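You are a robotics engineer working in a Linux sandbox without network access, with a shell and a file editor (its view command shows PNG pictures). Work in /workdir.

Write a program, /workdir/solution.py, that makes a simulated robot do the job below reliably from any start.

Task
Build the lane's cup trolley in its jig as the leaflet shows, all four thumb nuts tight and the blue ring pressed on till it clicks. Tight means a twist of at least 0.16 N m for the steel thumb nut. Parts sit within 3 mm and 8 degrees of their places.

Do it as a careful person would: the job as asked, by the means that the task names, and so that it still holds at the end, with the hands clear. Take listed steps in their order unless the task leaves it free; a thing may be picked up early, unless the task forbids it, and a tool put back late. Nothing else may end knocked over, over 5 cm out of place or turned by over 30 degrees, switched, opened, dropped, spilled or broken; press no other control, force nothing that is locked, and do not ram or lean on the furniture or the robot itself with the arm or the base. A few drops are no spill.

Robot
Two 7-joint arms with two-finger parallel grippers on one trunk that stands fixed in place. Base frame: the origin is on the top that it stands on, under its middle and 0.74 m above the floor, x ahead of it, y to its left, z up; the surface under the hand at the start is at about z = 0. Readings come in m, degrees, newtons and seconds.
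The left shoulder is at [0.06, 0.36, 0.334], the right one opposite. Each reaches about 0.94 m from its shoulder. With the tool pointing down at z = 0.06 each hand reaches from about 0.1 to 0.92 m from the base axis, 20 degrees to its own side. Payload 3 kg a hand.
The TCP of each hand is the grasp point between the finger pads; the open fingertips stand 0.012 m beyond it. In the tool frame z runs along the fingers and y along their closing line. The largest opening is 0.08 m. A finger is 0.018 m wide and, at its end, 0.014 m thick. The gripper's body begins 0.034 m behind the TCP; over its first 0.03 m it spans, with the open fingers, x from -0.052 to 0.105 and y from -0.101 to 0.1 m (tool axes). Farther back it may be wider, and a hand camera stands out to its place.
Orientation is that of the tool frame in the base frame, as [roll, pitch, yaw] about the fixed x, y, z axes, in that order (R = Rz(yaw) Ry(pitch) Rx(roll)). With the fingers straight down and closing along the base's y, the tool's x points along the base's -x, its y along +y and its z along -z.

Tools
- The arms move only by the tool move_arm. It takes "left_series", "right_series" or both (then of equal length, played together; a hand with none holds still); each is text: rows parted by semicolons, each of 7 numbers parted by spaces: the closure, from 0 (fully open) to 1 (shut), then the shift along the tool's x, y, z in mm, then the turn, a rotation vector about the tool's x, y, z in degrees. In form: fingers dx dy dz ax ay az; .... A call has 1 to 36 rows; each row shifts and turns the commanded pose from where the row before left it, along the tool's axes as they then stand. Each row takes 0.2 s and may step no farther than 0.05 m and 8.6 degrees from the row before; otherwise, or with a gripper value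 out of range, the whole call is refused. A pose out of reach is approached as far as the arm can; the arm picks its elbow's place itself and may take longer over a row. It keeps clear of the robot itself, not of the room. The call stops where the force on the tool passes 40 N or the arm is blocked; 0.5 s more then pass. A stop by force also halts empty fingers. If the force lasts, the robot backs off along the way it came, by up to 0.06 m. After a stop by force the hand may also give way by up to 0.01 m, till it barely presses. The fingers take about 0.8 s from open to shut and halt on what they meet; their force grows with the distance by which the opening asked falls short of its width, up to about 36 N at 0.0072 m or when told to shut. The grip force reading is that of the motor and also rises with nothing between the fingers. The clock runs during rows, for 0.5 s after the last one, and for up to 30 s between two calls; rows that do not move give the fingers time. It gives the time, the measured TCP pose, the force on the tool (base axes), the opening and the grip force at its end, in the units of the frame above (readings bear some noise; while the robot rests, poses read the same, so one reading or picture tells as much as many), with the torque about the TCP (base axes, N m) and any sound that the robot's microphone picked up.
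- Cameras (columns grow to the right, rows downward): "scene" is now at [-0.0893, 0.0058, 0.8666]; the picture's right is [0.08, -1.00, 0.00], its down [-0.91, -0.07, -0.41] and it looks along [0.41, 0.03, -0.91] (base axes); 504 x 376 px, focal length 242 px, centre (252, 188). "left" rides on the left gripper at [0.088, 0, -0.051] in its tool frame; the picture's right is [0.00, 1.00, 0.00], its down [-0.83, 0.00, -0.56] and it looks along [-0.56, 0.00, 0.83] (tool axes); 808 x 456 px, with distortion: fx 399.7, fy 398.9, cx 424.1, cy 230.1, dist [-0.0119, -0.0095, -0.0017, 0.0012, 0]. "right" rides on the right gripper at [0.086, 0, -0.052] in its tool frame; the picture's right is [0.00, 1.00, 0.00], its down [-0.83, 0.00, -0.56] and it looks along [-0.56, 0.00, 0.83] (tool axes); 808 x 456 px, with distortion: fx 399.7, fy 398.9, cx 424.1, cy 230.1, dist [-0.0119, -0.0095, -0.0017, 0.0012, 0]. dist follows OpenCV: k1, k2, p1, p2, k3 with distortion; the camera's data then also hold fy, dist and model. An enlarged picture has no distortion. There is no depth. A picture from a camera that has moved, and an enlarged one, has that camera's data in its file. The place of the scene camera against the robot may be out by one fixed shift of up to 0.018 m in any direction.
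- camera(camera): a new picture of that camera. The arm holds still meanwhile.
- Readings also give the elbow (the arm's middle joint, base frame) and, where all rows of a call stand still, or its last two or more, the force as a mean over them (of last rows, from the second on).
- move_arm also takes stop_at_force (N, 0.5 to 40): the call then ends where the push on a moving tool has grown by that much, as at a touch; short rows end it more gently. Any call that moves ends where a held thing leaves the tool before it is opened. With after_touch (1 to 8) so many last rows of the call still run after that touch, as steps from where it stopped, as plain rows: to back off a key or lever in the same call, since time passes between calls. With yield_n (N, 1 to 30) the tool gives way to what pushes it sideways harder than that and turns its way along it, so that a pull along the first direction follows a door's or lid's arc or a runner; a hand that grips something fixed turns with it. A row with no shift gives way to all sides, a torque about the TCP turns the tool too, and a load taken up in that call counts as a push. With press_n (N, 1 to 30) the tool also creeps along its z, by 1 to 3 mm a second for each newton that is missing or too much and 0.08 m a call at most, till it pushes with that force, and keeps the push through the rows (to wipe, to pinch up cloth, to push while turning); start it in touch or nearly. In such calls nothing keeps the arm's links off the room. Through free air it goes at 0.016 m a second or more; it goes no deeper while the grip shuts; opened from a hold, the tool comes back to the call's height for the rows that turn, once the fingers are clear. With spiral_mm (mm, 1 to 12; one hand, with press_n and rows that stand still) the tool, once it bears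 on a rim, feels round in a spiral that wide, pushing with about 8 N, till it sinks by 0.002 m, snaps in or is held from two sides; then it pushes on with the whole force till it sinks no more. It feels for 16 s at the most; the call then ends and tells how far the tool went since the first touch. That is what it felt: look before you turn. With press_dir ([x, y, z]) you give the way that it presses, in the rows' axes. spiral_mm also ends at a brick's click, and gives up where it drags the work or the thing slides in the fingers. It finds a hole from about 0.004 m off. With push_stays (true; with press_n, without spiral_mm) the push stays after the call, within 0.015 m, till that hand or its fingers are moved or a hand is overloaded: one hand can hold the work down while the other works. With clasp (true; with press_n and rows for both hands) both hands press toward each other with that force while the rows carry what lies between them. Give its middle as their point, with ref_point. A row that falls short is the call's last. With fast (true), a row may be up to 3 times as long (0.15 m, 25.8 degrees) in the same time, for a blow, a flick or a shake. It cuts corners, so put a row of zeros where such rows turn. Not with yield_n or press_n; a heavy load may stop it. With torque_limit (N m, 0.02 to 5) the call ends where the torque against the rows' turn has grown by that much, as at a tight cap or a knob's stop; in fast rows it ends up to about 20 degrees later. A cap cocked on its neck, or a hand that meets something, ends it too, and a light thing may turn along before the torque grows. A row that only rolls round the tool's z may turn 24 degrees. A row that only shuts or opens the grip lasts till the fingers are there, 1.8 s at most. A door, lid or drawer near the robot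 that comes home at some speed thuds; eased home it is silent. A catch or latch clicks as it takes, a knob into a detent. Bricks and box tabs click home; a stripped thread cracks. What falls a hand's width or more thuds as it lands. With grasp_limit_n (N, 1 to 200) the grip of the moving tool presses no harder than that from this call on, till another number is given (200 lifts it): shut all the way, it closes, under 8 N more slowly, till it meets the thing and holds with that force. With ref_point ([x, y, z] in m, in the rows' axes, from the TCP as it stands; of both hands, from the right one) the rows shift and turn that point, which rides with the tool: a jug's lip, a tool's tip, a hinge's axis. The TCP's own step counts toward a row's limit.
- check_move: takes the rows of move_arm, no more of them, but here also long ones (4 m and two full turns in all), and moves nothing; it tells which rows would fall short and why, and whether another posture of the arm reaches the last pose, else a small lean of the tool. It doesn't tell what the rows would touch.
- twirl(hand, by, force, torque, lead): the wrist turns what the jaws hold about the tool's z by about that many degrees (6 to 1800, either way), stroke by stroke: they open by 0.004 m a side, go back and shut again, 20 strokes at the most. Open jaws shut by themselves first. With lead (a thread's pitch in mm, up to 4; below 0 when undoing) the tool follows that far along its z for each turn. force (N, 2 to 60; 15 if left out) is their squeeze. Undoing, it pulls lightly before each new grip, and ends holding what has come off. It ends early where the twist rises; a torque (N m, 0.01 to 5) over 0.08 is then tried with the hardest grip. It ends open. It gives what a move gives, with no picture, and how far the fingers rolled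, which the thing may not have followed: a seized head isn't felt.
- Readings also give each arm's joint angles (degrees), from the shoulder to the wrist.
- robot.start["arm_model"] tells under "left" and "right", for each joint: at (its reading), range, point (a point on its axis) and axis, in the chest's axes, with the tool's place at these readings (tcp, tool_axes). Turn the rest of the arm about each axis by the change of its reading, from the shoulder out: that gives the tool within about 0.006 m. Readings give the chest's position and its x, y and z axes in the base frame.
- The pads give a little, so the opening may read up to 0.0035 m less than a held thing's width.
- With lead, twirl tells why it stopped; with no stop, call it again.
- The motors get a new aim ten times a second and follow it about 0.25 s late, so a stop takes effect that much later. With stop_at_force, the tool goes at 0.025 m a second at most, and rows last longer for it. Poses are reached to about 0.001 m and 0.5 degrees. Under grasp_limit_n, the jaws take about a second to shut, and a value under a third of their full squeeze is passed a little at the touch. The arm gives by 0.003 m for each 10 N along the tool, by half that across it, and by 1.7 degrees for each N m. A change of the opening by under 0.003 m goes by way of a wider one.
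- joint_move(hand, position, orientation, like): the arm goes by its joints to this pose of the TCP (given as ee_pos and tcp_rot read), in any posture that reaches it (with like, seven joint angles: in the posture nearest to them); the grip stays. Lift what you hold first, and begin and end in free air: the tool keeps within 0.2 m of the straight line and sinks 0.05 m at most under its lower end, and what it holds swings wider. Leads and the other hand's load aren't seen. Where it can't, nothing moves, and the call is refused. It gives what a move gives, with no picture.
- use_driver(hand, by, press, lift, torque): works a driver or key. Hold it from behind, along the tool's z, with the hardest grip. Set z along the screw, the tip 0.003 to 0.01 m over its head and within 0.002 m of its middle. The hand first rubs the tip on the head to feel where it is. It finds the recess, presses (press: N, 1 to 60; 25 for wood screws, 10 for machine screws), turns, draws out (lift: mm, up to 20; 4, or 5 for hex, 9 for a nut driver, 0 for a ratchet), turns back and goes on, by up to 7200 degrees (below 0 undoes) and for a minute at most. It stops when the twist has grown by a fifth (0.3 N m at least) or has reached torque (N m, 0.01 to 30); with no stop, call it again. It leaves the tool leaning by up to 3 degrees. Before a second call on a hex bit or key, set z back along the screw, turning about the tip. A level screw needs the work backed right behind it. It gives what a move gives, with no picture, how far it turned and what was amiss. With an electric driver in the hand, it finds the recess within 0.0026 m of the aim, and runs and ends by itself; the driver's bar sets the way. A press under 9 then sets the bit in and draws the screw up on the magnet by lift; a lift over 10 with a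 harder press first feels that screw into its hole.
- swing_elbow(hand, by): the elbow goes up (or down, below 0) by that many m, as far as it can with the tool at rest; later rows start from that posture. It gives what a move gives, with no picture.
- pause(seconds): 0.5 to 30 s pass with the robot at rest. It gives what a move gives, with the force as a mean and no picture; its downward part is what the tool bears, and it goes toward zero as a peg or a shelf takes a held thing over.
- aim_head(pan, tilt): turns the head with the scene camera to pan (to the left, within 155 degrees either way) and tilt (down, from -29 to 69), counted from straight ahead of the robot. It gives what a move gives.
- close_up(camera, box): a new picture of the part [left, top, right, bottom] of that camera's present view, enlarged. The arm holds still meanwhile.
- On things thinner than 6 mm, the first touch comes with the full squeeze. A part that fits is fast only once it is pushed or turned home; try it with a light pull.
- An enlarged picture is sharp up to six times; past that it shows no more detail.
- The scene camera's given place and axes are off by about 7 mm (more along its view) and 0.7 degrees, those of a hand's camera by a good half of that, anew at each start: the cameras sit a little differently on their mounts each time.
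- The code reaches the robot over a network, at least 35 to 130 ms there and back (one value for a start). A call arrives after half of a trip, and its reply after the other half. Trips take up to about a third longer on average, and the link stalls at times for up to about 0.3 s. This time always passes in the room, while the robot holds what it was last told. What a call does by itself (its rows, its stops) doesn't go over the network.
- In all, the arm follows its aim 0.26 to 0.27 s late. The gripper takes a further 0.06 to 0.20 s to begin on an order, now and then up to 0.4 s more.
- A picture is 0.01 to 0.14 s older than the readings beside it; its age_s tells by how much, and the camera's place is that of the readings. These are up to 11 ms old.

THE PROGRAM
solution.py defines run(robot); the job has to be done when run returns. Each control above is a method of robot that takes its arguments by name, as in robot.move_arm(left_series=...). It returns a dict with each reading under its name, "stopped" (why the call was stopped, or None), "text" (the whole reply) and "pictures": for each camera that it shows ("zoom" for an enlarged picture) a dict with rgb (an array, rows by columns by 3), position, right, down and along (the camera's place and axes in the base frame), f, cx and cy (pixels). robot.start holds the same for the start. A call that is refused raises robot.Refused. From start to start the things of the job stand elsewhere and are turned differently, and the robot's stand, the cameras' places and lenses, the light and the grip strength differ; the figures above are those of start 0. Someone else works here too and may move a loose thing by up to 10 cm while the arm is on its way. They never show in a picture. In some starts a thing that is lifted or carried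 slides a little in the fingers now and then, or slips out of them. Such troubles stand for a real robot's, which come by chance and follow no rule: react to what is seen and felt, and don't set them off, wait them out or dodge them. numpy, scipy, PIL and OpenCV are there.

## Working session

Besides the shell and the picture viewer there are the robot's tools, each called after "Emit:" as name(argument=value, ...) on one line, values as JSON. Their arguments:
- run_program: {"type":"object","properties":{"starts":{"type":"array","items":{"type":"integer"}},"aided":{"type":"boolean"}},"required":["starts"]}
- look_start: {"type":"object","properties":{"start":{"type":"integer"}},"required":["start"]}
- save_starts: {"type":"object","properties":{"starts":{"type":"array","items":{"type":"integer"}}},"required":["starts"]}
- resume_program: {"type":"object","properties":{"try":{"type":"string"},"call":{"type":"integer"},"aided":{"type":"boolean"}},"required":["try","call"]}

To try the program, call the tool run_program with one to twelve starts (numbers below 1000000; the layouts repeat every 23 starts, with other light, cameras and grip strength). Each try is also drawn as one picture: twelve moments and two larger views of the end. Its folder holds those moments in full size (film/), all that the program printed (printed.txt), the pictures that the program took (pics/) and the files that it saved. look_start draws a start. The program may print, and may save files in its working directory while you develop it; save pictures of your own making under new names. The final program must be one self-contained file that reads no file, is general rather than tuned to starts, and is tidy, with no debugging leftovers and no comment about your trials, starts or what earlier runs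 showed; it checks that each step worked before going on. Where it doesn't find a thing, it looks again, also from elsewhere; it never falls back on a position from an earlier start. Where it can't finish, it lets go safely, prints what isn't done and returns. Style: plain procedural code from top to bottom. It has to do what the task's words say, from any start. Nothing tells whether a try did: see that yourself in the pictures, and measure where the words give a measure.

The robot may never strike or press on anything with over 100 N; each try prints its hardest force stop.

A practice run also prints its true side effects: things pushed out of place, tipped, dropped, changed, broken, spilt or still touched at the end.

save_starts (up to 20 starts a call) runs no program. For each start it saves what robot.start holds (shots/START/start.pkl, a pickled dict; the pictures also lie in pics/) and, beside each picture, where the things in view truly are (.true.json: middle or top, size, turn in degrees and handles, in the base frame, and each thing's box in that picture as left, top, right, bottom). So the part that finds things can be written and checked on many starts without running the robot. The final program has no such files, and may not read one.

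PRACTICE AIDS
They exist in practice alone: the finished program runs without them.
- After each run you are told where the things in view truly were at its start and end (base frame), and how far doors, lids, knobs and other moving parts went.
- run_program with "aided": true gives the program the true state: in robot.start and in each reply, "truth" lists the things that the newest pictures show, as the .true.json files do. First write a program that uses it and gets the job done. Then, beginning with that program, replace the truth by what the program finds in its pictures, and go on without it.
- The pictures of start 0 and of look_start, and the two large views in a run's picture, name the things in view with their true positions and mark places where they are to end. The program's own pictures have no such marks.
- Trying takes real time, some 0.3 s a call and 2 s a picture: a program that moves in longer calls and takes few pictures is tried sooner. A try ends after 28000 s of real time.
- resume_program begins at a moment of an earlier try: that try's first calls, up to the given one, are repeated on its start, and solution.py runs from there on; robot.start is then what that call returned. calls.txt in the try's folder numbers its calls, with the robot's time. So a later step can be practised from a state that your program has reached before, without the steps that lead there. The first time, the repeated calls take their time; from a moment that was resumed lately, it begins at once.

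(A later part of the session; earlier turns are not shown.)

```bash
cd /workdir; cat src/10_head* src/20_kin* src/30_move*
```

```text
"""Builds the cup trolley in its jig, in the order of the leaflet.

Lengths are in metres and angles in degrees. The jig's frame has x along the
chassis and y from the tag's socket toward the leaflet. A hand's yaw is the
compass direction in which its camera looks when the fingers point down.
"""
import cv2
import numpy as np
from scipy import ndimage
from scipy.optimize import least_squares
from scipy.spatial.transform import Rotation

# The arms.
SIDE = {"right": 1, "left": -1}
OTHER = {"right": "left", "left": "right"}
UPPER_ARM, FOREARM, KNEE, WRIST, FLANGE = 0.316, 0.384, 0.0825, 0.088, 0.207
PARK = np.array([38.0, -58.0, 0.0, 116.0, 0.0, 122.0, 0.0])
OPENING, FINGERTIP, HOVER, GIVE_PER_NEWTON = 0.08, 0.012, 0.125, 0.0003

# The hand's leans for a grip, toward its camera (below 0) and away from it; the range in which the fingertips
# reach the bench; and the tilt from which a part that is let go still rocks upright.
LEANS, LEAN_RANGE, RIGHTS_ITSELF = (0, 12, -12, 24, -21, -30, 45, 52, 58), (-30, 52), 28

# Balls that cover a right arm: link, x, y, z, radius.
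BALLS = np.array([
    [0, 0, 0, -0.285, 0.104], [0, 0, 0, -0.225, 0.104], [0, 0, 0, -0.12, 0.066],
    [0, 0, 0.07, 0, 0.062], [0, 0, -0.07, 0, 0.062], [0, 0, 0, 0, 0.062],
    [1, 0, 0, 0.11, 0.068], [1, 0, 0, 0.19, 0.06], [1, 0.01, 0, 0.27, 0.062],
    [1, KNEE, 0.055, UPPER_ARM, 0.058], [1, KNEE, -0.055, UPPER_ARM, 0.058],
    [2, 0, 0, -0.32, 0.066], [2, 0, 0, -0.24, 0.06], [2, 0, 0.04, -0.18, 0.052],
    [2, 0, 0.085, -0.09, 0.036], [2, 0, 0.08, 0, 0.05], [2, 0, 0.01, 0, 0.052],
    [3, 0, 0, -0.035, 0.05], [3, 0, 0, 0.03, 0.05], [3, 0, 0, 0.09, 0.048],
    [4, 0, 0.072, -0.067, 0.034], [4, 0, 0.036, -0.067, 0.034], [4, 0, 0, -0.067, 0.034],
    [4, 0, -0.036, -0.067, 0.034], [4, 0, -0.072, -0.067, 0.034],
    [4, 0.014, 0.089, -0.046, 0.016], [4, 0.014, -0.089, -0.046, 0.016],
    [4, -0.014, 0.089, -0.046, 0.016], [4, -0.014, -0.089, -0.046, 0.016],
    [4, -0.034, 0, -0.066, 0.019], [4, 0.045, 0, -0.08, 0.024], [4, 0.082, 0, -0.06, 0.024],
    [4, 0, 0, -0.002, 0.014]])
MAST = np.array([[0, 0, 0.015, 0.052], [0, 0, 0.055, 0.04]]
                + [[x, y, 0.095, 0.014] for x in np.linspace(-0.07, 0.063, 8) for y in (-0.011, 0.011)]
                + [[-0.16 * s, 0, 0.09 + 0.74 * s, 0.024] for s in np.linspace(0, 1, 25)]
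                + [[-0.13, 0, 0.86, 0.08]])

# The leaflet's stand and the wall behind it, from the foot of the leaflet.
LEAFLET_HEIGHT, LEAFLET_LEAN, LEAFLET_LENGTH, WALL_BEHIND = 0.265, 27.0, 0.42, 0.22

# The parts: width where they are gripped, radius and height, and the TCP's height over their foot.
PARTS = {
    "clamp": dict(width=0.016, radius=0.0095, height=0.016, grip=0.02),
    "tag": dict(width=0.014, radius=0.007, height=0.02, grip=0.02),
    "bush": dict(width=0.012, radius=0.0095, height=0.026, grip=0.022),
    "wheel": dict(width=0.032, radius=0.016, height=0.014, grip=0.015),
    "deck": dict(width=0.052, radius=0.026, height=0.015, grip=0.0185),
    "nut": dict(width=0.022, radius=0.0115, height=0.014, grip=0.0145),
    "ring": dict(width=0.06, radius=0.031, height=0.022, grip=0.019),
}
EITHER_WAY_UP = ("clamp", "tag", "wheel")

# The round parts: their cylinders from the foot up (radius, from, to), the bore's radius at the foot and
# at the top, and the tilts at which they can come to rest.
SHAPES = {
    "tag": ([(0.007, 0, 0.02)], (0, 0), (0, 90)),
    "bush": ([(0.0095, 0, 0.005), (0.006, 0.005, 0.026)], (0.0035, 0.0035), (0, 99.5, 180)),
    "wheel": ([(0.016, 0, 0.014)], (0.0105, 0.0105), (0, 90)),
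    "nut": ([(0.007, 0, 0.004), (0.011, 0.004, 0.014)], (0.004, 0.0033), (0, 47, 90, 145, 180)),
    "ring": ([(0.0305, 0, 0.022)], (0.025, 0.028), (0, 90)),
}

# The bench's colour, and each coloured part's range of hues and least saturation.
BENCH = np.array([0.45, 0.62, 0.61])
COLOURS = {"tag": (-15, 10, 0.33), "wheel": (11, 32, 0.33), "bush": (33, 95, 0.22), "clamp": (105, 150, 0.33),
           "ring": (211, 245, 0.3)}
CLAMP_LENGTH, DECK_DISC, DECK_HOLE, SOCKET = 0.052, 0.021, 0.0036, 0.0105
PLATE, CHASSIS = np.array([0.0994, 0.0595]), np.array([0.0746, 0.0396])
PLATE_TOP, CHASSIS_TOP, SOCKET_TOP, PIN_TOP = 0.008, 0.016, 0.022, 0.028
DECK_TOP, BOSS_TOP, STUD_TOP, DECK_THICKNESS = 0.047, 0.057, 0.059, 0.005
CLAMP_PLACE, TAG_PLACE, PINS = (0, 0.01), (0, -0.025), [(-0.016, 0.01), (0.016, 0.01)]
STUDS = [(-0.0563, 0.0294), (0.0563, 0.0294), (-0.0563, -0.0294), (0.0563, -0.0294)]

# The leaflet's steps: part, its place in the jig, and its foot's height at the first touch and when let down.
STEPS = ([("clamp", CLAMP_PLACE, PIN_TOP, CHASSIS_TOP), ("tag", TAG_PLACE, SOCKET_TOP, CHASSIS_TOP)]
         + [("bush", stud, STUD_TOP, CHASSIS_TOP) for stud in STUDS]
         + [("wheel", stud, 0.042, 0.022) for stud in STUDS]
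         + [("deck", (0, 0), STUD_TOP, 0.0425)]
         + [("nut", stud, STUD_TOP, 0.0528) for stud in STUDS]
         + [("ring", (0, 0), BOSS_TOP, DECK_TOP)])

# The nuts: the yaw, from the way that the arm points, at which a stroke begins; its length; the torque to reach.
WOUND_BACK, STROKE, NUT_PITCH, PROOF_TORQUE = {"left": 85, "right": 177}, 264, 0.001, 0.2


class Dropped(Exception):
    """A part is no longer in the fingers or in its place; the argument is the hand that had it."""


# ---------------------------------------------------------------- geometry

def turn(axis, angle):
    """Rotation matrices about the x (0), y (1) or z (2) axis."""
    angle = np.radians(angle)
    i, j = (axis + 1) % 3, (axis + 2) % 3
    matrix = np.zeros(np.shape(angle) + (3, 3))
    matrix[..., axis, axis] = 1
    matrix[..., i, i] = matrix[..., j, j] = np.cos(angle)
    matrix[..., j, i] = np.sin(angle)
    matrix[..., i, j] = -np.sin(angle)
    return matrix


def pointing_down(yaw):
    return turn(2, yaw) @ np.diag([-1.0, 1.0, -1.0])


def yaw_of(axes):
    return np.degrees(np.arctan2(-axes[1, 0], -axes[0, 0]))


def wrap(angle, period=360.0):
    return (angle + period / 2) % period - period / 2


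def norm(vectors):
    return np.linalg.norm(vectors, axis=-1)


def unit(vectors):
    return vectors / np.maximum(norm(vectors), 1e-12)[..., None]


def at_height(point, z):
    return np.array([point[0], point[1], z])


def from_frame(frame, points):
    """Points given in a frame (x, y, yaw) on the bench, in base axes."""
    return np.asarray(points, float) @ turn(2, frame[2]).T + [frame[0], frame[1], 0]


def to_frame(frame, points):
    return (np.asarray(points, float) - [frame[0], frame[1], 0]) @ turn(2, frame[2])


# ---------------------------------------------------------------- postures

def links(job, hand, joints):
    """Origins and axes of the shoulder, upper arm, wrist, flange and tool."""
    side = SIDE[hand]
    column = turn(2, side * joints[..., 0])
    upper = column @ turn(1, joints[..., 1]) @ turn(2, side * joints[..., 2])
    fore = upper @ turn(1, joints[..., 3])
    rolled = fore @ turn(2, side * joints[..., 4])
    bent = rolled @ turn(1, joints[..., 5])
    tool = bent @ turn(2, side * joints[..., 6])
    shoulder = job["shoulder"][hand] + 0 * upper[..., 0]
    wrist = shoulder + upper @ [KNEE, 0, UPPER_ARM] + fore @ [-KNEE, 0, FOREARM]
    flange = wrist - WRIST * bent[..., 0]
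    tcp = flange + FLANGE * tool[..., 2]
    return np.stack([shoulder, shoulder, wrist, flange, tcp], -2), np.stack([column, upper, rolled, bent, tool], -3)


def ball_centres(job, hand, joints):
    origins, axes = links(job, hand, joints)
    link = BALLS[:, 0].astype(int)
    offsets = BALLS[:, 1:4] * [1, SIDE[hand], 1]
    return origins[..., link, :] + np.einsum("...kij,kj->...ki", axes[..., link, :, :], offsets)


def postures(job, hand, position, axes):
    """Joint angles for tool poses, by wrist branch, shoulder lean and last joint; nan where there are none."""
    side = SIDE[hand]
    last = np.arange(job["limits"][6, 0] + 8, job["limits"][6, 1] - 6, 6.0)
    bent = axes[..., None, :, :] @ turn(2, -side * last)
    reach = np.asarray(position)[..., None, :] - FLANGE * bent[..., 2] + WRIST * bent[..., 0] - job["shoulder"][hand]
    a, b = np.hypot(UPPER_ARM, KNEE), np.hypot(FOREARM, KNEE)
    found = []
    with np.errstate(invalid="ignore"):
        elbow = np.degrees(np.arccos((norm(reach) ** 2 - a * a - b * b) / (2 * a * b))
                           + np.arctan2(KNEE, UPPER_ARM) + np.arctan2(KNEE, FOREARM))
        in_fore = np.array([KNEE, 0, UPPER_ARM]) @ turn(1, elbow) + [-KNEE, 0, FOREARM]
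        in_bent = np.einsum("...i,...ij->...j", reach, bent)
        for branch in (1, -1):
            bend = np.degrees(branch * np.arccos(in_fore[..., 2] / np.hypot(in_bent[..., 0], in_bent[..., 2]))
                              - np.arctan2(in_bent[..., 0], in_bent[..., 2]))
            rolled = bent @ turn(1, -bend)
            in_rolled = np.einsum("...i,...ij->...j", reach, rolled) * np.sign(in_fore[..., :1])
            roll = -np.degrees(np.arctan2(in_rolled[..., 1], in_rolled[..., 0]))
            upper = rolled @ turn(2, -roll) @ turn(1, -elbow)
            for lean in (1, -1):
                found.append(np.stack([
                    side * np.degrees(np.arctan2(lean * upper[..., 1, 2], lean * upper[..., 0, 2])),
                    lean * np.degrees(np.arccos(np.clip(upper[..., 2, 2], -1, 1))),
                    side * np.degrees(np.arctan2(lean * upper[..., 2, 1], -lean * upper[..., 2, 0])),
                    elbow, side * roll, wrap(bend - 80) + 80, last + 0 * elbow], -1))
    return np.stack(found, 1).reshape(len(axes), 2, 2, len(last), 7)


def slack(job, joints):
    """How far each joint is from the end of its range."""
    return np.nan_to_num(np.minimum(joints - job["limits"][:, 0], job["limits"][:, 1] - joints), nan=-1)


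def swivel(job, hand, joints):
    """How far the elbow leans out of the upright plane through shoulder and wrist."""
    origins, axes = links(job, hand, joints)
    line = unit(origins[..., 2, :] - origins[..., 0, :])
    across = unit(np.cross(line, [0, 0, 1]))
    elbow = axes[..., 1, :, :] @ [KNEE, 0, UPPER_ARM]
    return np.abs(np.degrees(np.arctan2((elbow * across).sum(-1), (elbow * np.cross(across, line)).sum(-1))))


def room_gap(job, hand, joints):
    """Least distance of the arm from the leaflet, the wall and the bench."""
    centres = ball_centres(job, hand, joints)[..., 6:, :]
    along, back, up = np.moveaxis(to_frame(job["leaflet"], centres), -1, 0)
    lean = np.radians(LEAFLET_LEAN)
    outside = np.stack([up * np.sin(lean) - back * np.cos(lean), up - LEAFLET_HEIGHT, np.abs(along) - LEAFLET_LENGTH / 2])
    leaflet = np.maximum(outside.max(0), 0.8 * np.sqrt((np.maximum(outside, 0) ** 2).sum(0)))
    bench = np.where(BALLS[6:, 0] < 3, up - 0.08, 1)
    return (np.minimum(np.minimum(leaflet, WALL_BEHIND - back), bench) - BALLS[6:, 4]).min(-1)


def robot_gap(job, hand, joints):
    """Least distance of the arm from its own shoulder, the mast and the parked other arm."""
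    centres = ball_centres(job, hand, joints)
    other = ball_centres(job, OTHER[hand], PARK)
    fixed = np.vstack([MAST, np.c_[other, BALLS[:, 4]]])
    moving = centres[..., 6:, :]
    squared = (moving ** 2).sum(-1)[..., None] - 2 * moving @ fixed[:, :3].T + (fixed[:, :3] ** 2).sum(-1)
    outer = np.sqrt(np.maximum(squared, 0)) - BALLS[6:, 4, None] - fixed[:, 3]
    own = norm(centres[..., 15:, None, :] - centres[..., None, :8, :]) - BALLS[15:, 4, None] - BALLS[:8, 4]
    folded = norm(centres[..., 20:, None, :] - centres[..., None, 11:15, :]) - BALLS[20:, 4, None] - BALLS[11:15, 4]
    return np.minimum(np.minimum(outer.min((-1, -2)), own.min((-1, -2))), folded.min((-1, -2)) + 0.02)


def posture_cost(job, hand, joints):
    """Low for an upright elbow with room to spare; infinite for a posture that can't be had."""
    cost = np.full(joints.shape[:-1], np.inf)
    spare = slack(job, joints)
    valid = (spare.min(-1) > 2.5) & (np.abs(joints[..., 4]) < 100)
    valid[valid] = swivel(job, hand, joints[valid]) < 70
    joints, spare = joints[valid], spare[valid]
    room, robot = room_gap(job, hand, joints), robot_gap(job, hand, joints)
    cost[valid] = np.where(
        (room > 0.006) & (robot > 0.001),
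        swivel(job, hand, joints) * 0.6 + (np.maximum(0, 14 - spare) ** 2).sum(-1) * 0.15
        + np.maximum(0, 0.04 - room) * 1500 + np.maximum(0, 0.04 - robot) * 1500
        + np.maximum(0, 40 - joints[:, 3]) + np.maximum(0, np.abs(joints[:, 4]) - 45) * 0.2
        + np.maximum(0, np.abs(joints[:, 2]) - 90) * 0.2,
        np.inf)
    return cost


def drawn_back(position, axes, height=HOVER):
    """Where the TCP comes to a height when it leaves midway between straight up and straight back."""
    way = [0, 0, 1] - axes[..., 2]
    return position + way * np.maximum(0, height - position[..., 2:]) / way[..., 2:]


def ranked_postures(job, hand, targets, axes, penalty):
    """The best posture for each tool pose from which the tool can go straight down to it.

    Gives (cost, hand, index of the pose, joint angles before going down), best first.
    """
    allowed = np.flatnonzero(np.isfinite(penalty))
    targets, axes = targets[allowed], axes[allowed]
    if not len(allowed):
        return []
    starts = drawn_back(targets, axes)
    high = postures(job, hand, starts, axes)
    cost = posture_cost(job, hand, high)
    for stage in ((starts + targets) / 2, targets):
        low = postures(job, hand, stage, axes)
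        crossed = np.abs(low[:, :, ::-1] - high).sum(-1) < np.abs(low - high).sum(-1)
        low = np.where(crossed[..., None], low[:, :, ::-1], low)
        low[~np.isfinite(cost)] = np.nan
        cost = np.maximum(cost, posture_cost(job, hand, low))
    cost = cost + 0.04 * np.nan_to_num(np.abs(high - joint_angles(job, hand)).sum(-1))
    cost, high = cost.reshape(len(allowed), -1), high.reshape(len(allowed), -1, 7)
    options = [(cost[i, k] + penalty[allowed[i]], hand, allowed[i], high[i, k]) for i, k in enumerate(cost.argmin(1))]
    return sorted((option for option in options if np.isfinite(option[0])), key=lambda option: option[0])


def clearances(job, hand, joints):
    """The arm's distances from the room and from the robot, and the hand's height over the bench."""
    lowest = (ball_centres(job, hand, joints)[:, 17:, 2] - BALLS[17:, 4]).min(1)
    return np.array([room_gap(job, hand, joints).min(), robot_gap(job, hand, joints).min(), lowest.min()])


def way_is_clear(job, hand, start, end, least):
    """Whether the straight way in joint space keeps the least clearances and near the tool's straight line."""
    way = np.linspace(start, end, 30)
    tcp = links(job, hand, way)[0][:, 4]
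    line = unit(tcp[-1] - tcp[0])
    stray = norm(np.cross(tcp - tcp[0], line)) if line.any() else norm(tcp - tcp[0])
    return (tcp[:, 2].min() > min(tcp[0, 2], tcp[-1, 2]) - 0.035 and stray.max() < 0.17
            and (clearances(job, hand, way) > least).all())


def route(job, hand, start, end):
    """Postures to pass through on the way to `end`, or None."""
    least = np.minimum([0.025, 0.012, 0.1], clearances(job, hand, np.array([start, end])) - 0.004)
    if way_is_clear(job, hand, start, end, least):
        return [end]
    rng = np.random.default_rng(0)
    for attempt in range(600):
        spread = 8 + attempt / 12
        shares = np.sort(rng.uniform(0.1, 0.9, 1 + attempt // 200))
        stops = [start + share * (end - start) + rng.normal(0, spread, 7) for share in shares]
        legs = [start] + stops + [end]
        if all(slack(job, stop).min() > 8 for stop in stops) and all(
                way_is_clear(job, hand, a, b, least) for a, b in zip(legs, legs[1:])):
            return legs[1:]
    return None


def joint_angles(job, hand):
    return np.array(job["now"][hand + "_joint angles"], float)


# ---------------------------------------------------------------- moving

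def tool_pose(job, hand):
    now = job["now"]
    return np.array(now[hand + "_ee_pos"]), Rotation.from_euler("xyz", now[hand + "_tcp_rot"], degrees=True).as_matrix()


def note(job, hand, reply):
    """Keeps the readings and the pose from which the hand's next rows will count, and watches a held part."""
    job["now"] = reply
    if reply["stopped"] or "commanded pose is now the measured one" in reply["text"]:
        job["aim"][hand] = tool_pose(job, hand)
    held = job["held"]
    if held and reply[held["hand"] + "_grip_width"] < held["width"] - 0.006:
        raise Dropped(held["hand"])
    return reply


def series(job, hand, position, axes, step):
    """Rows that take the commanded pose straight to another."""
    start, present = job["aim"][hand]
    rotation = Rotation.from_matrix(present.T @ axes).as_rotvec(degrees=True)
    count = int(max(1, np.ceil(norm(position - start) / step), np.ceil(norm(rotation) / 7)))
    rows = []
    for _ in range(count):
        shift = present.T @ (position - start) / count * 1000
        rows.append(" ".join(f"{value:.3f}" for value in (job["closure"][hand], *shift, *rotation / count)))
        present = present @ Rotation.from_rotvec(rotation / count, degrees=True).as_matrix()
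    return ";".join(rows)


def slide(robot, job, hand, position, axes=None, step=0.02, **options):
    """A short straight move of the tool."""
    axes = job["aim"][hand][1] if axes is None else axes
    rows = series(job, hand, position, axes, step)
    job["aim"][hand] = position, axes
    return note(job, hand, robot.move_arm(**{hand + "_series": rows}, **options))


def line_up(robot, job, hand, position, axes):
    """A straight move, after which the aim is corrected by what the arm missed."""
    slide(robot, job, hand, position, axes)
    for _ in range(2):
        reached, turned = tool_pose(job, hand)
        miss, twist = position - reached, wrap(yaw_of(axes) - yaw_of(turned))
        if norm(miss[:2]) < 0.0005 and abs(miss[2]) < 0.0015 and abs(twist) < 0.3:
            break
        aim, aim_axes = job["aim"][hand]
        slide(robot, job, hand, aim + miss, turn(2, twist) @ aim_axes)


def stay(robot, job, hand, count=1, **options):
    rows = ";".join([f"{job['closure'][hand]:.3f} 0 0 0 0 0 0"] * count)
    return note(job, hand, robot.move_arm(**{hand + "_series": rows}, **options))


def press(robot, job, hand, count, **options):
    """Rows of rest under a push, which leaves the aim beyond the tool by what the arm gives; gives the reply's text."""
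    reply = stay(robot, job, hand, count, **options)
    position, axes = tool_pose(job, hand)
    job["aim"][hand] = position - GIVE_PER_NEWTON * np.array(reply[hand + "_force"]), axes
    return reply["text"]


def set_fingers(robot, job, hand, width, **options):
    job["closure"][hand] = float(np.clip(1 - width / OPENING, 0, 1))
    return stay(robot, job, hand, **options)[hand + "_grip_width"]


def back_out(robot, job, hand):
    """Draws the tool back to the height at which it travels; tells whether it got there."""
    position, axes = job["aim"][hand]
    return position[2] > HOVER - 0.002 or not slide(robot, job, hand, drawn_back(position, axes))["stopped"]


def swing(robot, job, hand, joints, splits=2):
    """One leg by the joints, taken in halves if the robot won't take it whole; tells whether it got there."""
    origins, axes = links(job, hand, joints)
    orientation = Rotation.from_matrix(axes[4]).as_euler("xyz", degrees=True)
    try:
        reply = robot.joint_move(hand=hand, position=origins[4].tolist(), orientation=orientation.tolist(),
                                 like=joints.tolist())
    except robot.Refused:
        return (splits > 0 and swing(robot, job, hand, (joint_angles(job, hand) + joints) / 2, splits - 1)
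                and swing(robot, job, hand, joints, splits - 1))
    job["aim"][hand] = origins[4], axes[4]
    return not note(job, hand, reply)["stopped"]


def travel(robot, job, hand, joints):
    """Takes the arm through free air to a posture; tells whether it got there."""
    stops = route(job, hand, joint_angles(job, hand), joints)
    return stops is not None and all(swing(robot, job, hand, stop) for stop in stops)


def park(robot, job, hand):
    """Folds the arm up out of the other's way and out of the scene camera's view."""
    if norm(tool_pose(job, hand)[0] - links(job, hand, PARK)[0][4]) < 0.03:
        return
    back_out(robot, job, hand)
    for _ in range(3):
        if travel(robot, job, hand, PARK):
            return
        slide(robot, job, hand, job["aim"][hand][0] + [0, 0, 0.05])
    raise RuntimeError(f"the {hand} arm can't be folded away")


def reach(robot, job, hands, targets, axes, penalty, limit=np.inf):
    """Brings one of some hands, each with its handicap, over the handiest tool pose; gives the hand and the pose's index."""
    targets, failed = np.broadcast_to(targets, (len(axes), 3)), []
    options = [(cost + hands[hand], hand, index, joints)
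               for hand in hands for cost, _, index, joints in ranked_postures(job, hand, targets, axes, penalty)]
    for cost, hand, index, joints in sorted(options, key=lambda option: option[0]):
        if cost > limit or len(failed) > 10:
            break
        if any(hand == tried and np.trace(axes[index].T @ near) > 2.85 for tried, near in failed):
            continue
        park(robot, job, OTHER[hand])
        back_out(robot, job, hand)
        if travel(robot, job, hand, joints):
            rows = series(job, hand, targets[index], axes[index], 0.02)
            if targets[index, 2] > HOVER or "every row is in reach" in robot.check_move(**{hand + "_series": rows})["text"]:
                return hand, index
        failed.append((hand, axes[index]))
    return None, None


# ---------------------------------------------------------------- room for the fingers

def grid(xs, ys):
    return np.stack(np.meshgrid(xs, ys, [0.0], indexing="ij"), -1).reshape(-1, 3)


def posts_of(kind, foot, axes):
    """A part as upright posts: x, y, top, radius."""
    part = PARTS[kind]
    if kind == "deck":
        sheet = grid(np.linspace(-0.067, 0.067, 12), np.linspace(-0.032, 0.032, 6)) + [0, 0, DECK_THICKNESS]
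        return np.c_[foot + np.vstack([[0, 0, part["height"]], sheet]) @ axes.T, [part["radius"]] + [0.009] * len(sheet)]
    middles = foot + (grid(np.linspace(-0.018, 0.018, 4) if kind == "clamp" else [0], [0]) + middle_of(kind)) @ axes.T
    radius = part["radius"] if axes[2, 2] > 0.9 else np.hypot(part["radius"], part["height"] / 2)
    top = placed(kind, foot, axes)[:, 2].max()
    return np.array([(x, y, top, radius) for x, y, _ in middles])


def built_parts(job):
    """The kind, foot and axes of each part that is in the jig."""
    return [(kind, from_frame(job["jig"], (*place, DECK_TOP if kind == "nut" else seat)), turn(2, job["jig"][2]))
            for kind, place, _, seat in job["built"]]


def obstacles(job):
    """Posts for the jig, what is built in it and the loose things."""
    plate = grid(np.linspace(-0.093, 0.093, 16), np.linspace(-0.0525, 0.0525, 9))
    fixed = np.array([(x, y, 0.014, 0.009) for x, y, _ in plate] + [(*stud, STUD_TOP, 0.004) for stud in STUDS]
                     + [(*pin, PIN_TOP, 0.003) for pin in PINS] + [(*TAG_PLACE, SOCKET_TOP, SOCKET)])
    posts = [np.c_[from_frame(job["jig"], fixed[:, :3]), fixed[:, 3]]]
    posts += [posts_of(*part) for part in built_parts(job)]
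    posts += [posts_of(thing["kind"], thing["foot"], thing["axes"]) for thing in job["things"]]
    return np.vstack(posts)


def hand_gap(posts, targets, axes, width):
    """Least distance of the gripper from the posts on its way down to each tool pose."""
    targets = np.broadcast_to(targets, (len(axes), 3))
    posts = np.vstack([posts * [1, 1, share, 1] for share in (1, 0.5)])
    x, y, z = np.einsum("npi,nij->jnp", posts[:, :3] - targets[:, None], axes)
    half, gaps = np.reshape(width, (-1, 1)) / 2, []
    for x_from, x_to, y_from, y_to, front in [(-0.0095, 0.0095, half, half + 0.015, FINGERTIP),
                                              (-0.011, 0.011, half, half + 0.027, -0.01),
                                              (-0.034, 0.034, 0, 0.102, -0.034),
                                              (-0.053, 0, 0, 0.06, -0.047),
                                              (0, 0.075, 0, 0.05, -0.034),
                                              (0, 0.106, 0, 0.05, -0.045)]:
        beside = np.hypot(np.maximum(0, np.maximum(x_from - x, x - x_to)),
                          np.maximum(0, np.maximum(y_from - np.abs(y), np.abs(y) - y_to))) - posts[:, 3]
        gaps.append(np.maximum(beside, 2 * (z - front - posts[:, 3] * np.abs(axes[:, 2, :1]))).min(1))
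    return np.min(gaps, 0)


def lowest_tcp(axes):
    """How high over a flat surface the TCP must stay with the hand leaning like this."""
    corners = np.array([[0.009, 0, FINGERTIP], [-0.009, 0, FINGERTIP], [-0.053, 0, -0.047], [0.106, 0, -0.045]])
    return 0.0015 - (axes[..., 2, :] @ corners.T).min(-1)


def crowding(posts, targets, axes, width):
    """A cost for each tool pose that grows as the gripper comes near other things."""
    gap = hand_gap(posts, targets, axes, width)
    return np.where(gap > -0.004, 1e5 * np.maximum(0, 0.012 - gap) ** 2 + 3e4 * np.maximum(0, 0.002 - gap), np.inf)
```

```bash
cd /workdir; cat src/50_look* src/55_take*
```

```text
# ---------------------------------------------------------------- looking

def enlarged(robot, camera, box):
    return robot.close_up(camera=camera, box=[float(side) for side in box])["pictures"]["zoom"]


def scene_view(robot, job, pan=0):
    """A sharp view of the bench from the head, with both arms out of the way."""
    for hand in sorted(SIDE, key=lambda hand: -tool_pose(job, hand)[0][0]):
        park(robot, job, hand)
    job["now"] = robot.aim_head(pan=pan, tilt=64)
    picture = robot.camera(camera="scene")["pictures"]["scene"]
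    whole = view_of(picture, balanced(picture["rgb"]))
    size = np.array(picture["rgb"].shape[1::-1])
    corners = np.clip(project(whole, grid([-0.02, 0.8], [-0.56, 0.56]) @ turn(2, pan).T), 0, size)
    low, high = corners.min(0), corners.max(0)
    tile = size * (((high - low) / [3, 2] + 4) / size).max()
    starts = grid(np.linspace(low[0], high[0] - tile[0], 3), np.linspace(low[1], high[1] - tile[1], 2))[:, :2]
    view = stitched([enlarged(robot, "scene", [*start, *start + tile]) for start in np.clip(starts, 0, size - tile)])
    return dict(view, place=view["place"] + job["scene shift"])


def hand_view(robot, job, hand):
    """What a hand's camera sees once the arm is at rest."""
    note(job, hand, robot.pause(seconds=0.5))
    picture = enlarged(robot, hand, [0, 0, *robot.start["pictures"][hand]["rgb"].shape[1::-1]])
    view = remounted(view_of(picture, balanced(picture["rgb"])), job["fix"].get(hand, np.zeros(6)))
    position, axes = tool_pose(job, hand)
    return dict(view, clear_rows=project(view, position + axes @ [0.012, 0, FINGERTIP])[1])


def find_work(robot, job):
    """Finds the jig and the leaflet; gives the view that showed them."""
    for pan in (0, 20, -20):
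        view = scene_view(robot, job, pan)
        score, jig = find_jig(view, (0.4, 0), 0.5, 0.004, np.arange(0, 180, 3.0))
        leaflet = find_leaflet(view, jig) if score > 1.1 else None
        log('work', score, jig, leaflet)  # dev
        if leaflet:
            job["jig"], job["leaflet"] = (jig[0], jig[1], leaflet[2] + wrap(jig[2] - leaflet[2], 180)), leaflet
            return view
    raise RuntimeError("the jig and the leaflet are not to be seen")


def measure_jig(robot, job, hand):
    """Looks at the jig from several sides to learn how the hand's camera sits and where this arm finds the chassis."""
    middle = at_height(job["jig"], 0)
    outward = middle - job["shoulder"][hand]
    for extra in (0, 25, -25):
        views = []
        for heading, sideways in ((60, 0), (-30, -0.07), (-30, 0.07), (-130, 0)):
            others = np.array([0, 15, -15, 30, -30, 45, -45])
            axes = pointing_down(np.degrees(np.arctan2(outward[1], outward[0])) - SIDE[hand] * heading + extra + others)
            if reach(robot, job, {hand: 0}, middle + axes @ [0.055, sideways, -0.195], axes, np.abs(others))[0]:
                views.append(hand_view(robot, job, hand))
        fitted = fit_jig(views, job["jig"])
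        if fitted:
            job["fix"][hand], job["chassis"][hand] = fitted
            return


def list_things(job, view):
    """Notes the loose parts, and the bare places on the bench, that the head's camera shows."""
    on_work = find_nuts_on_work(job, view) if has_deck(job) else ()
    job["things"] = find_things(job, view, np.array([0.4, 0, 0]), 0.56, 0.001, on_work)
    covers = [cover_of(view, placed(thing["kind"], thing["foot"], thing["axes"]), 6)
              for thing in job["things"] if thing["kind"] != "deck"]
    points, bench, _, _ = from_above(dict(view, bench=np.max([view["bench"], *covers], 0)), (0.35, 0), 0.4, 0.002, 0)
    bare = ndimage.distance_transform_edt(np.pad(bench > 0.5, 1))[1:-1, 1:-1] * 0.002
    job["bare"] = np.c_[points[::8, ::8].reshape(-1, 3), bare[::8, ::8].ravel()]
    log('things', [(t['kind'], t['foot'].round(3).tolist(), round(float(t['miss']) * 1000, 1)) for t in job['things']])  # dev


def survey(robot, job):
    """Finds the jig and the parts, and sorts the hands, the one farther from the wall first."""
    view = find_work(robot, job)
    hands = sorted(SIDE, key=lambda hand: to_frame(job["leaflet"], job["shoulder"][hand])[1])
    for hand in reversed(hands):
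        measure_jig(robot, job, hand)
    job["hands"] = [hand for hand in hands if hand in job["fix"]]
    if not job["hands"]:
        raise RuntimeError("the hand cameras don't make out the jig")
    chassis = job["chassis"][job["hands"][0]]
    shift = at_height(chassis, 0) - at_height(job["jig"], 0)
    job["scene shift"], job["jig"] = shift, chassis
    job["leaflet"] = (*(at_height(job["leaflet"], 0) + shift)[:2], job["leaflet"][2])
    list_things(job, dict(view, place=view["place"] + shift))


def alike(one, other, within):
    return one["kind"] == other["kind"] and norm((centre_of(one) - centre_of(other))[:2]) < within


def look_down(robot, job, hand):
    """Brings the list of loose parts up to date under a hand; gives the view."""
    view = hand_view(robot, job, hand)
    below = on_level(view, view["centre"], 0)
    seen = find_things(job, view, below, 0.14, 0.0005)
    unseen = [old for old in job["things"] if not any(alike(old, new, 0.02) for new in seen)]
    job["things"] = seen + [old for old in unseen if norm(old["foot"] - below) > 0.06 or not in_plain_view(view, old, 15)]
    log('seen', [(t['kind'], t['foot'].round(4).tolist(), round(float(t['miss']) * 1000, 1)) for t in seen])  # dev
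    return view


def single_out(job, thing):
    """Takes the entry for a part off the list of loose parts; gives it, or None."""
    job["things"].sort(key=lambda other: (other["kind"] != thing["kind"], norm(centre_of(other) - centre_of(thing))))
    return job["things"].pop(0) if job["things"] and alike(job["things"][0], thing, 0.03) else None


def misses_at(job, thing):
    """The vain tries at a part in this place."""
    return [miss for miss in job["misses"] if alike(miss, thing, 0.015)]


def known(job, kind, misses=np.inf):
    """The listed parts of a kind that have been tried in vain no more than so often."""
    return [thing for thing in job["things"] if thing["kind"] == kind and len(misses_at(job, thing)) <= misses]


def look_at(robot, job, spot, yaw):
    """Points a hand's camera at a spot, if possible looking along a yaw; gives the hand, or None."""
    others, leans, _ = grid(np.arange(-180, 180, 15.0), [0, 40]).T
    axes = pointing_down(yaw + others) @ turn(1, leans)
    hands = dict(zip(job["hands"], (0, 25)))
    return reach(robot, job, hands, spot + axes @ [0.03, 0, -0.15], axes, np.abs(others) + 2 * leans, 330)[0]


def search(robot, job, kind):
    """Looks for a part from the head and with the hands: near the trunk, out to the sides, then all over the bench."""
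    def look_over(spots):
        for spot, yaw in spots:
            hand = None if known(job, kind, 0) else look_at(robot, job, np.array(spot), yaw)
            if hand:
                look_down(robot, job, hand)

    list_things(job, scene_view(robot, job))
    look_over([((0.09, 0, 0), 180), ((0.03, 0.1, 0), -130), ((0.03, -0.1, 0), 130)])
    for pan in (30, -30):
        if not known(job, kind, 0):
            view = scene_view(robot, job, pan)
            beyond = find_things(job, view, turn(2, pan) @ [0.4, 0, 0], 0.56, 0.001)
            job["things"] += [new for new in beyond if not any(alike(new, old, 0.03) for old in job["things"])]
    spots = grid([0.2, 0.35, 0.5, 0.65], np.arange(-0.5, 0.55, 0.2))
    look_over((spot, 180) for spot in sorted(spots, key=lambda spot: norm(spot - job["last seen"])))


def choose(robot, job, kind):
    """The part to try next: one that lies on the jig, else a near and plain one."""
    if not known(job, kind) or (known(job, kind, 3) and not known(job, kind, 2)):
        search(robot, job, kind)
    if not known(job, kind):
        raise RuntimeError(f"no {kind} is to be seen")
    return min(known(job, kind), key=lambda thing: norm(thing["foot"] - job["last seen"]) + 100 * thing["miss"]
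               + 0.6 * len(misses_at(job, thing)) - (thing["level"] > 0))


# ---------------------------------------------------------------- taking and putting down

def opening_for(width, spare):
    return np.minimum(width + spare, OPENING - 0.002)


def in_tool_axes(thing, axes):
    """A part's axes in the tool's; one that fits either way up counts as the way that is the easier to stand up."""
    turned = np.swapaxes(axes, -1, -2) @ thing["axes"]
    flipped = (turned[..., 2] @ [0.2, 0, -1] < 0) & (thing["kind"] in EITHER_WAY_UP)
    return turned @ turn(0, 180 * flipped)


def lean_of(turned):
    """The hand's lean at which a held part is upright; nan if there is none."""
    lean = wrap(np.degrees(np.arctan2(turned[..., 0, 2], -turned[..., 2, 2])) - 11) + 11
    return np.where(np.abs(turned[..., 1, 2]) < 0.2, lean, np.nan)


def shortfall(lean):
    return np.abs(lean - np.clip(lean, *LEAN_RANGE))


def setting_lean(needed):
    """The lean for putting a part down: the one that stands it up, or if that is too far, the one that lays it flat."""
    return np.nan_to_num(np.where(shortfall(needed) < RIGHTS_ITSELF, needed, needed - 90 * np.sign(needed)))


def grips(job, thing, posts):
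    """The ways to take a part, as arrays: TCP position, tool axes, cost, what the grip may read, the opening before.

    A part that has fallen over is best taken with the hand leaning, so that leaning the other way stands it up.
    Where there is no room for that, any grip will do to move it to a better place.
    """
    kind, part, up = thing["kind"], PARTS[thing["kind"]], thing["axes"][:, 2]
    upright, inverted = up[2] > 0.8, up[2] < -0.8
    yaws, leans, _ = grid(np.arange(0, 360, 90 if kind == "clamp" else 15), [0] if kind == "deck" else LEANS).T
    frame = thing["axes"] if upright else turn(2, np.degrees(np.arctan2(up[1], up[0])))
    axes = frame @ pointing_down(yaws) @ turn(1, leans)
    turned = in_tool_axes(thing, axes)
    needed = lean_of(turned)
    askew = np.isnan(needed)
    spans = np.ptp(outline_of(kind) @ turned[:, 1].T, axis=0)
    widths = np.where(askew | inverted | (kind == "clamp"), spans, part["width"])
    setting = setting_lean(needed)
    costs = np.where(np.abs(needed) < 5, 0, 110 + np.abs(leans) + 3 * shortfall(setting) + 200 * (setting != needed))
    costs += 1000 * (widths - part["width"]) + askew * (100 + 100 * np.abs(np.sin(np.radians(2 * yaws))))
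    costs += 12 * shortfall(leans)
    for miss in misses_at(job, thing):
        costs += 100 * (np.abs(axes[:, :, 1] @ miss["closing"]) > 0.9)

    pad = np.where(askew, 0.5, 0.73)[:, None] * part["height"]
    if upright or inverted:
        pad = part["grip"] - 0.006 if upright else np.mean(max(SHAPES[kind][0])[1:])
    targets = centre_of(thing) + (pad - part["height"] / 2) * (axes @ turned)[:, :, 2] - 0.006 * axes[:, :, 2]
    targets[:, 2] = np.maximum(targets[:, 2], thing["level"] + lowest_tcp(axes))
    tips = targets[:, 2] - np.abs(axes[:, 2]) @ [0.009, 0, FINGERTIP]
    spare_depth = centre_of(thing)[2] + (upright or inverted) * (part["height"] / 2 - 0.003) - tips
    posts = posts[(posts[:, 2] > thing["level"] + 0.002) & (norm(posts[:, :2] - thing["foot"][:2]) < 0.2)]
    posts = np.vstack([posts, [9, 9, 0, 0]])
    lifts, spares, _ = grid([0, 0.004, 0.008], [0.016, 0.008]).T
    costs = np.array([costs + crowding(posts, targets + [0, 0, lift], axes, opening_for(widths, spare))
                      + np.where(lift < spare_depth - 0.0005, 6000 * lift, np.inf) + 3000 * (0.016 - spare)
                      for lift, spare in zip(lifts, spares)])
    best = costs.argmin(0)
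    return dict(target=targets + np.outer(lifts[best], [0, 0, 1]), axes=axes, cost=costs.min(0), widest=widths + 0.003,
                narrowest=np.where(askew | inverted, 0.008, widths - 0.005), opening=opening_for(widths, spares[best]))


def settle_deck(view, deck, sighting):
    """Puts the deck where its edges are, with its lowest corner on the bench unless it lies on something."""
    guesses = [(guess["foot"], guess["axes"]) for guess in (sighting, deck) if guess]
    if sighting:
        tilts = [np.eye(3)] + [turn(axis, angle) for axis in (0, 1) for angle in (-22, 22)]
        pixel = project(view, sighting["foot"] + [0, 0, PARTS["deck"]["height"]])
        guesses += [(on_level(view, pixel, level) - PARTS["deck"]["height"] * (sighting["axes"] @ tilt)[:, 2],
                     sighting["axes"] @ tilt) for level in (0.035, 0.06) for tilt in tilts]
    fits = []
    while guesses and all(fit[2] < 0.7 for fit in fits):
        fits.append(fit_deck([view], *guesses.pop(0), np.array([10, 10, 30, 3, 3, 1])))
    foot, axes, share = max(fits, key=lambda fit: fit[2])
    log('deck', foot, yaw_of(-axes), np.degrees(np.arccos(axes[2, 2])), [round(fit[2], 2) for fit in fits])  # dev
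    if share < 0.4:
        return False
    lowest = (foot + (grid([-1, 1], [-1, 1]) * [*CHASSIS, 0]) @ axes.T)[:, 2].min()
    sight, level = foot - view["place"], lowest * (lowest > 0.006)
    deck.update(foot=foot - sight / sight[2] * (lowest - level), axes=axes, level=level)
    return True


def settle(job, views, thing):
    """Works out from the views how a part lies; tells whether it is there and whether its pose is beyond doubt."""
    kind, sighting = thing["kind"], single_out(job, thing)
    undisturbed = kind not in job["upset"] and not misses_at(job, thing)
    if kind in SHAPES:
        if sighting and len(views) == 1 and not alike(sighting, thing, 0.008):
            thing.update(sighting)
        fit, lead = settle_round(job, views, thing)
        upright = thing["axes"][2, 2] > 0.99
        if sighting and upright and norm(sighting["foot"] - thing["foot"]) < 0.0015:
            thing["foot"] = sighting["foot"]
        if len(views) == 1:
            return fit > 0.22, upright and fit > 0.42 and undisturbed
        return fit > (0.33 if thing["level"] > 0.006 else 0.39), lead > 0.04 or len(views) > 2
    if kind == "deck":
        return settle_deck(views[-1], thing, sighting), True
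    if not sighting:
        return False, False
    thing.update(sighting)
    on_side = sum(not holes_on_top(view, thing) for view in views) > len(views) / 2
    if on_side:
        axes = thing["axes"] @ turn(0, 90)
        thing.update(foot=resting(kind, thing["foot"], axes), axes=axes)
    return True, len(views) > 1 or (undisturbed and not on_side)


def hover_over(robot, job, hands, thing):
    """Brings a hand over a part and looks at it until it is plain how it lies; gives the hand and its grip."""
    single_out(job, thing)
    views, ways, sure = [], grips(job, thing, obstacles(job)), True
    for look in range(1, 7):
        hand, index = reach(robot, job, hands, ways["target"], ways["axes"], ways["cost"]) if sure else (None, None)
        if sure: log('== hover', thing['kind'], thing['foot'], hand, index, None if index is None else ways['cost'][index])  # dev
        if not hand and (not sure or len(views) < 2):
            sight = views[-1]["axes"][:, 2] if views else thing["foot"]
            hand = look_at(robot, job, centre_of(thing), np.degrees(np.arctan2(sight[1], sight[0])) + 110)
        if not hand:
            break
        views.append(look_down(robot, job, hand))
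        there, sure = settle(job, views, thing)
        if not there:
            return None, None
        planned, ways = ways["cost"], grips(job, thing, np.vstack([obstacles(job), clutter_round(views[-1], thing)]))
        if sure and index is not None:
            likeness = (ways["axes"] * job["aim"][hand][1]).sum((1, 2))
            grip = {name: values[likeness.argmax()] for name, values in ways.items()}
            log('   grip', likeness.max(), grip['cost'], grip['target'], grip['opening'])  # dev
            if likeness.max() > 2.95 and grip["cost"] < planned[index] + 15 * look ** 2:
                return hand, grip
    job["things"].append(thing)
    return None, None


def close_on(robot, job, hand, thing, grip):
    """Goes down to a part, grips it and lifts it; tells whether it is in the hand."""
    target, axes, top = grip["target"], grip["axes"], 2 * centre_of(thing)[2] - thing["level"]
    set_fingers(robot, job, hand, grip["opening"])
    slide(robot, job, hand, drawn_back(target, axes, target[2] + 0.04), axes)
    stopped = slide(robot, job, hand, target, axes, step=0.005, stop_at_force=8)["stopped"]
    position, axes = tool_pose(job, hand)
    if not stopped or position[2] - FINGERTIP < top - 0.004:
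        width = set_fingers(robot, job, hand, 0)
        if grip["narrowest"] < width < grip["widest"]:
            turned, centre = in_tool_axes(thing, axes), (centre_of(thing) - position) @ axes * [1, 0, 1]
            job["held"] = dict(kind=thing["kind"], hand=hand, width=width + 0.001, axes=turned,
                               foot=centre - turned @ middle_of(thing["kind"]))
            log('   held', job['held']['foot'] * 1000, lean_of(turned))  # dev
            stuck = slide(robot, job, hand, drawn_back(position, axes, position[2] + 0.008), step=0.004, stop_at_force=12)
            if not stuck["stopped"] and back_out(robot, job, hand):
                return True
    log('!! grip failed', stopped)  # dev
    job["held"] = None
    set_fingers(robot, job, hand, grip["opening"])
    back_out(robot, job, hand)
    return False


def stud_under(job, thing):
    """The step of a nut that has fallen upright onto a free stud; else None."""
    if thing["kind"] == "nut" and thing["axes"][2, 2] > 0.99 and thing["level"] > CHASSIS_TOP:
        for step in STEPS:
            if step[0] == "nut" and norm(to_frame(job["jig"], thing["foot"])[:2] - step[1]) < 0.005:
                return step


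def take(robot, job, hands, kind):
    """Picks a part up with one of some hands, each with its handicap. A nut on a stud is left there; gives its step."""
    for _ in range(12):
        thing = choose(robot, job, kind)
        job["last seen"] = thing["foot"]
        hand, grip = hover_over(robot, job, hands, thing)
        if hand and (stud_under(job, thing) or close_on(robot, job, hand, thing, grip)):
            job["misses"] = [miss for miss in job["misses"] if not alike(miss, thing, 0.015)]
            return stud_under(job, thing)
        log('!! miss', kind, hand)  # dev
        job["misses"].append(dict(thing, closing=grip["axes"][:, 1] if hand else np.zeros(3)))
        if hand:
            job["things"].append(thing)
    raise RuntimeError(f"the {kind} can't be picked up")


def let_go(robot, job, hand, width):
    job["held"] = None
    set_fingers(robot, job, hand, opening_for(width, 0.008))
    back_out(robot, job, hand)


def free_spots(job, kind):
    """Bare places on the bench for a part, well apart, each with a cost that is low for a roomy one near the jig."""
    posts, spots, bare = obstacles(job), job["bare"][:, :3], job["bare"][:, 3]
    room = np.minimum(bare, (norm(spots[:, None, :2] - posts[:, :2]) - posts[:, 3]).min(1))
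    room -= {"deck": norm(CHASSIS), "clamp": CLAMP_LENGTH / 2}.get(kind, PARTS[kind]["radius"])
    costs = 6000 * np.maximum(0, 0.045 - room) + 100 * norm(spots - at_height(job["jig"], 0))
    chosen = []
    for spot, cost in sorted(zip(spots[room > 0.005], costs[room > 0.005]), key=lambda pair: pair[1]):
        if len(chosen) < 30 and all(norm(spot - other) > 0.06 for other, _ in chosen):
            chosen.append((spot, cost))
    return chosen


def cost_of_taking(job, hand, kind, rest, spots, yaws):
    """What the best grips would cost a hand, with a part's axes at rest turned by each yaw, at each spot."""
    ways = grips(job, loose(kind, resting(kind, np.zeros(3), rest), rest, 0.0), np.zeros((0, 4)))
    costs, turned = np.full(len(spots), 400.0), turn(2, yaws)
    for way in ways["cost"].argsort()[:3]:
        targets, axes = spots + turned @ ways["target"][way], turned @ ways["axes"][way]
        extra = ways["cost"][way] - ways["cost"].min() + crowding(obstacles(job), targets, axes, ways["opening"][way])
        for cost, _, index, _ in ranked_postures(job, hand, targets, axes, extra):
            costs[index] = min(costs[index], cost)
    return costs


def put_down(robot, job, taker):
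    """Puts the held part down, upright if it can, on a bare place of the bench where a hand can take it well."""
    held = job["held"]
    kind, hand, needed = held["kind"], held["hand"], lean_of(held["axes"])
    tool = pointing_down(0) @ turn(1, np.clip(setting_lean(needed), *LEAN_RANGE))
    up = tool @ held["axes"][:, 2]
    rest = (turn(2, yaw_of(-tool @ held["axes"])) if up[2] > 0.8
            else turn(2, np.degrees(np.arctan2(up[0], -up[1]))) @ turn(0, 90))
    choices = [(spot, cost, yaw) for spot, cost in free_spots(job, kind) for yaw in range(0, 360, 30)]
    spots, costs, yaws = map(np.array, zip(*choices))
    axes = turn(2, yaws) @ tool
    targets = spots - axes @ centre_of(held)
    targets[:, 2] = max(-(placed(kind, held["foot"], held["axes"]) @ tool[2]).min(), lowest_tcp(tool) - 0.0015)
    costs += crowding(obstacles(job), targets, axes, opening_for(held["width"], 0.016))
    costs += cost_of_taking(job, taker, kind, rest, spots, yaws)
    _, index = reach(robot, job, {hand: 0}, targets, axes, costs)
    log('== put down', hand, taker, None if index is None else (spots[index], costs[index], costs.min()), needed, up)  # dev
    if index is None:
        raise RuntimeError(f"there is no place to put the {kind} down")
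    slide(robot, job, hand, drawn_back(targets[index], axes[index], targets[index, 2] + 0.012))
    slide(robot, job, hand, targets[index] - [0, 0, 0.001], step=0.003, stop_at_force=4)
    let_go(robot, job, hand, held["width"])
    rest = turn(2, yaws[index]) @ rest
    job["things"].append(loose(kind, resting(kind, spots[index], rest), rest, 0.0))
    job["last seen"] = spots[index]
    if up[2] < 0.999:
        job["upset"].add(kind)
```

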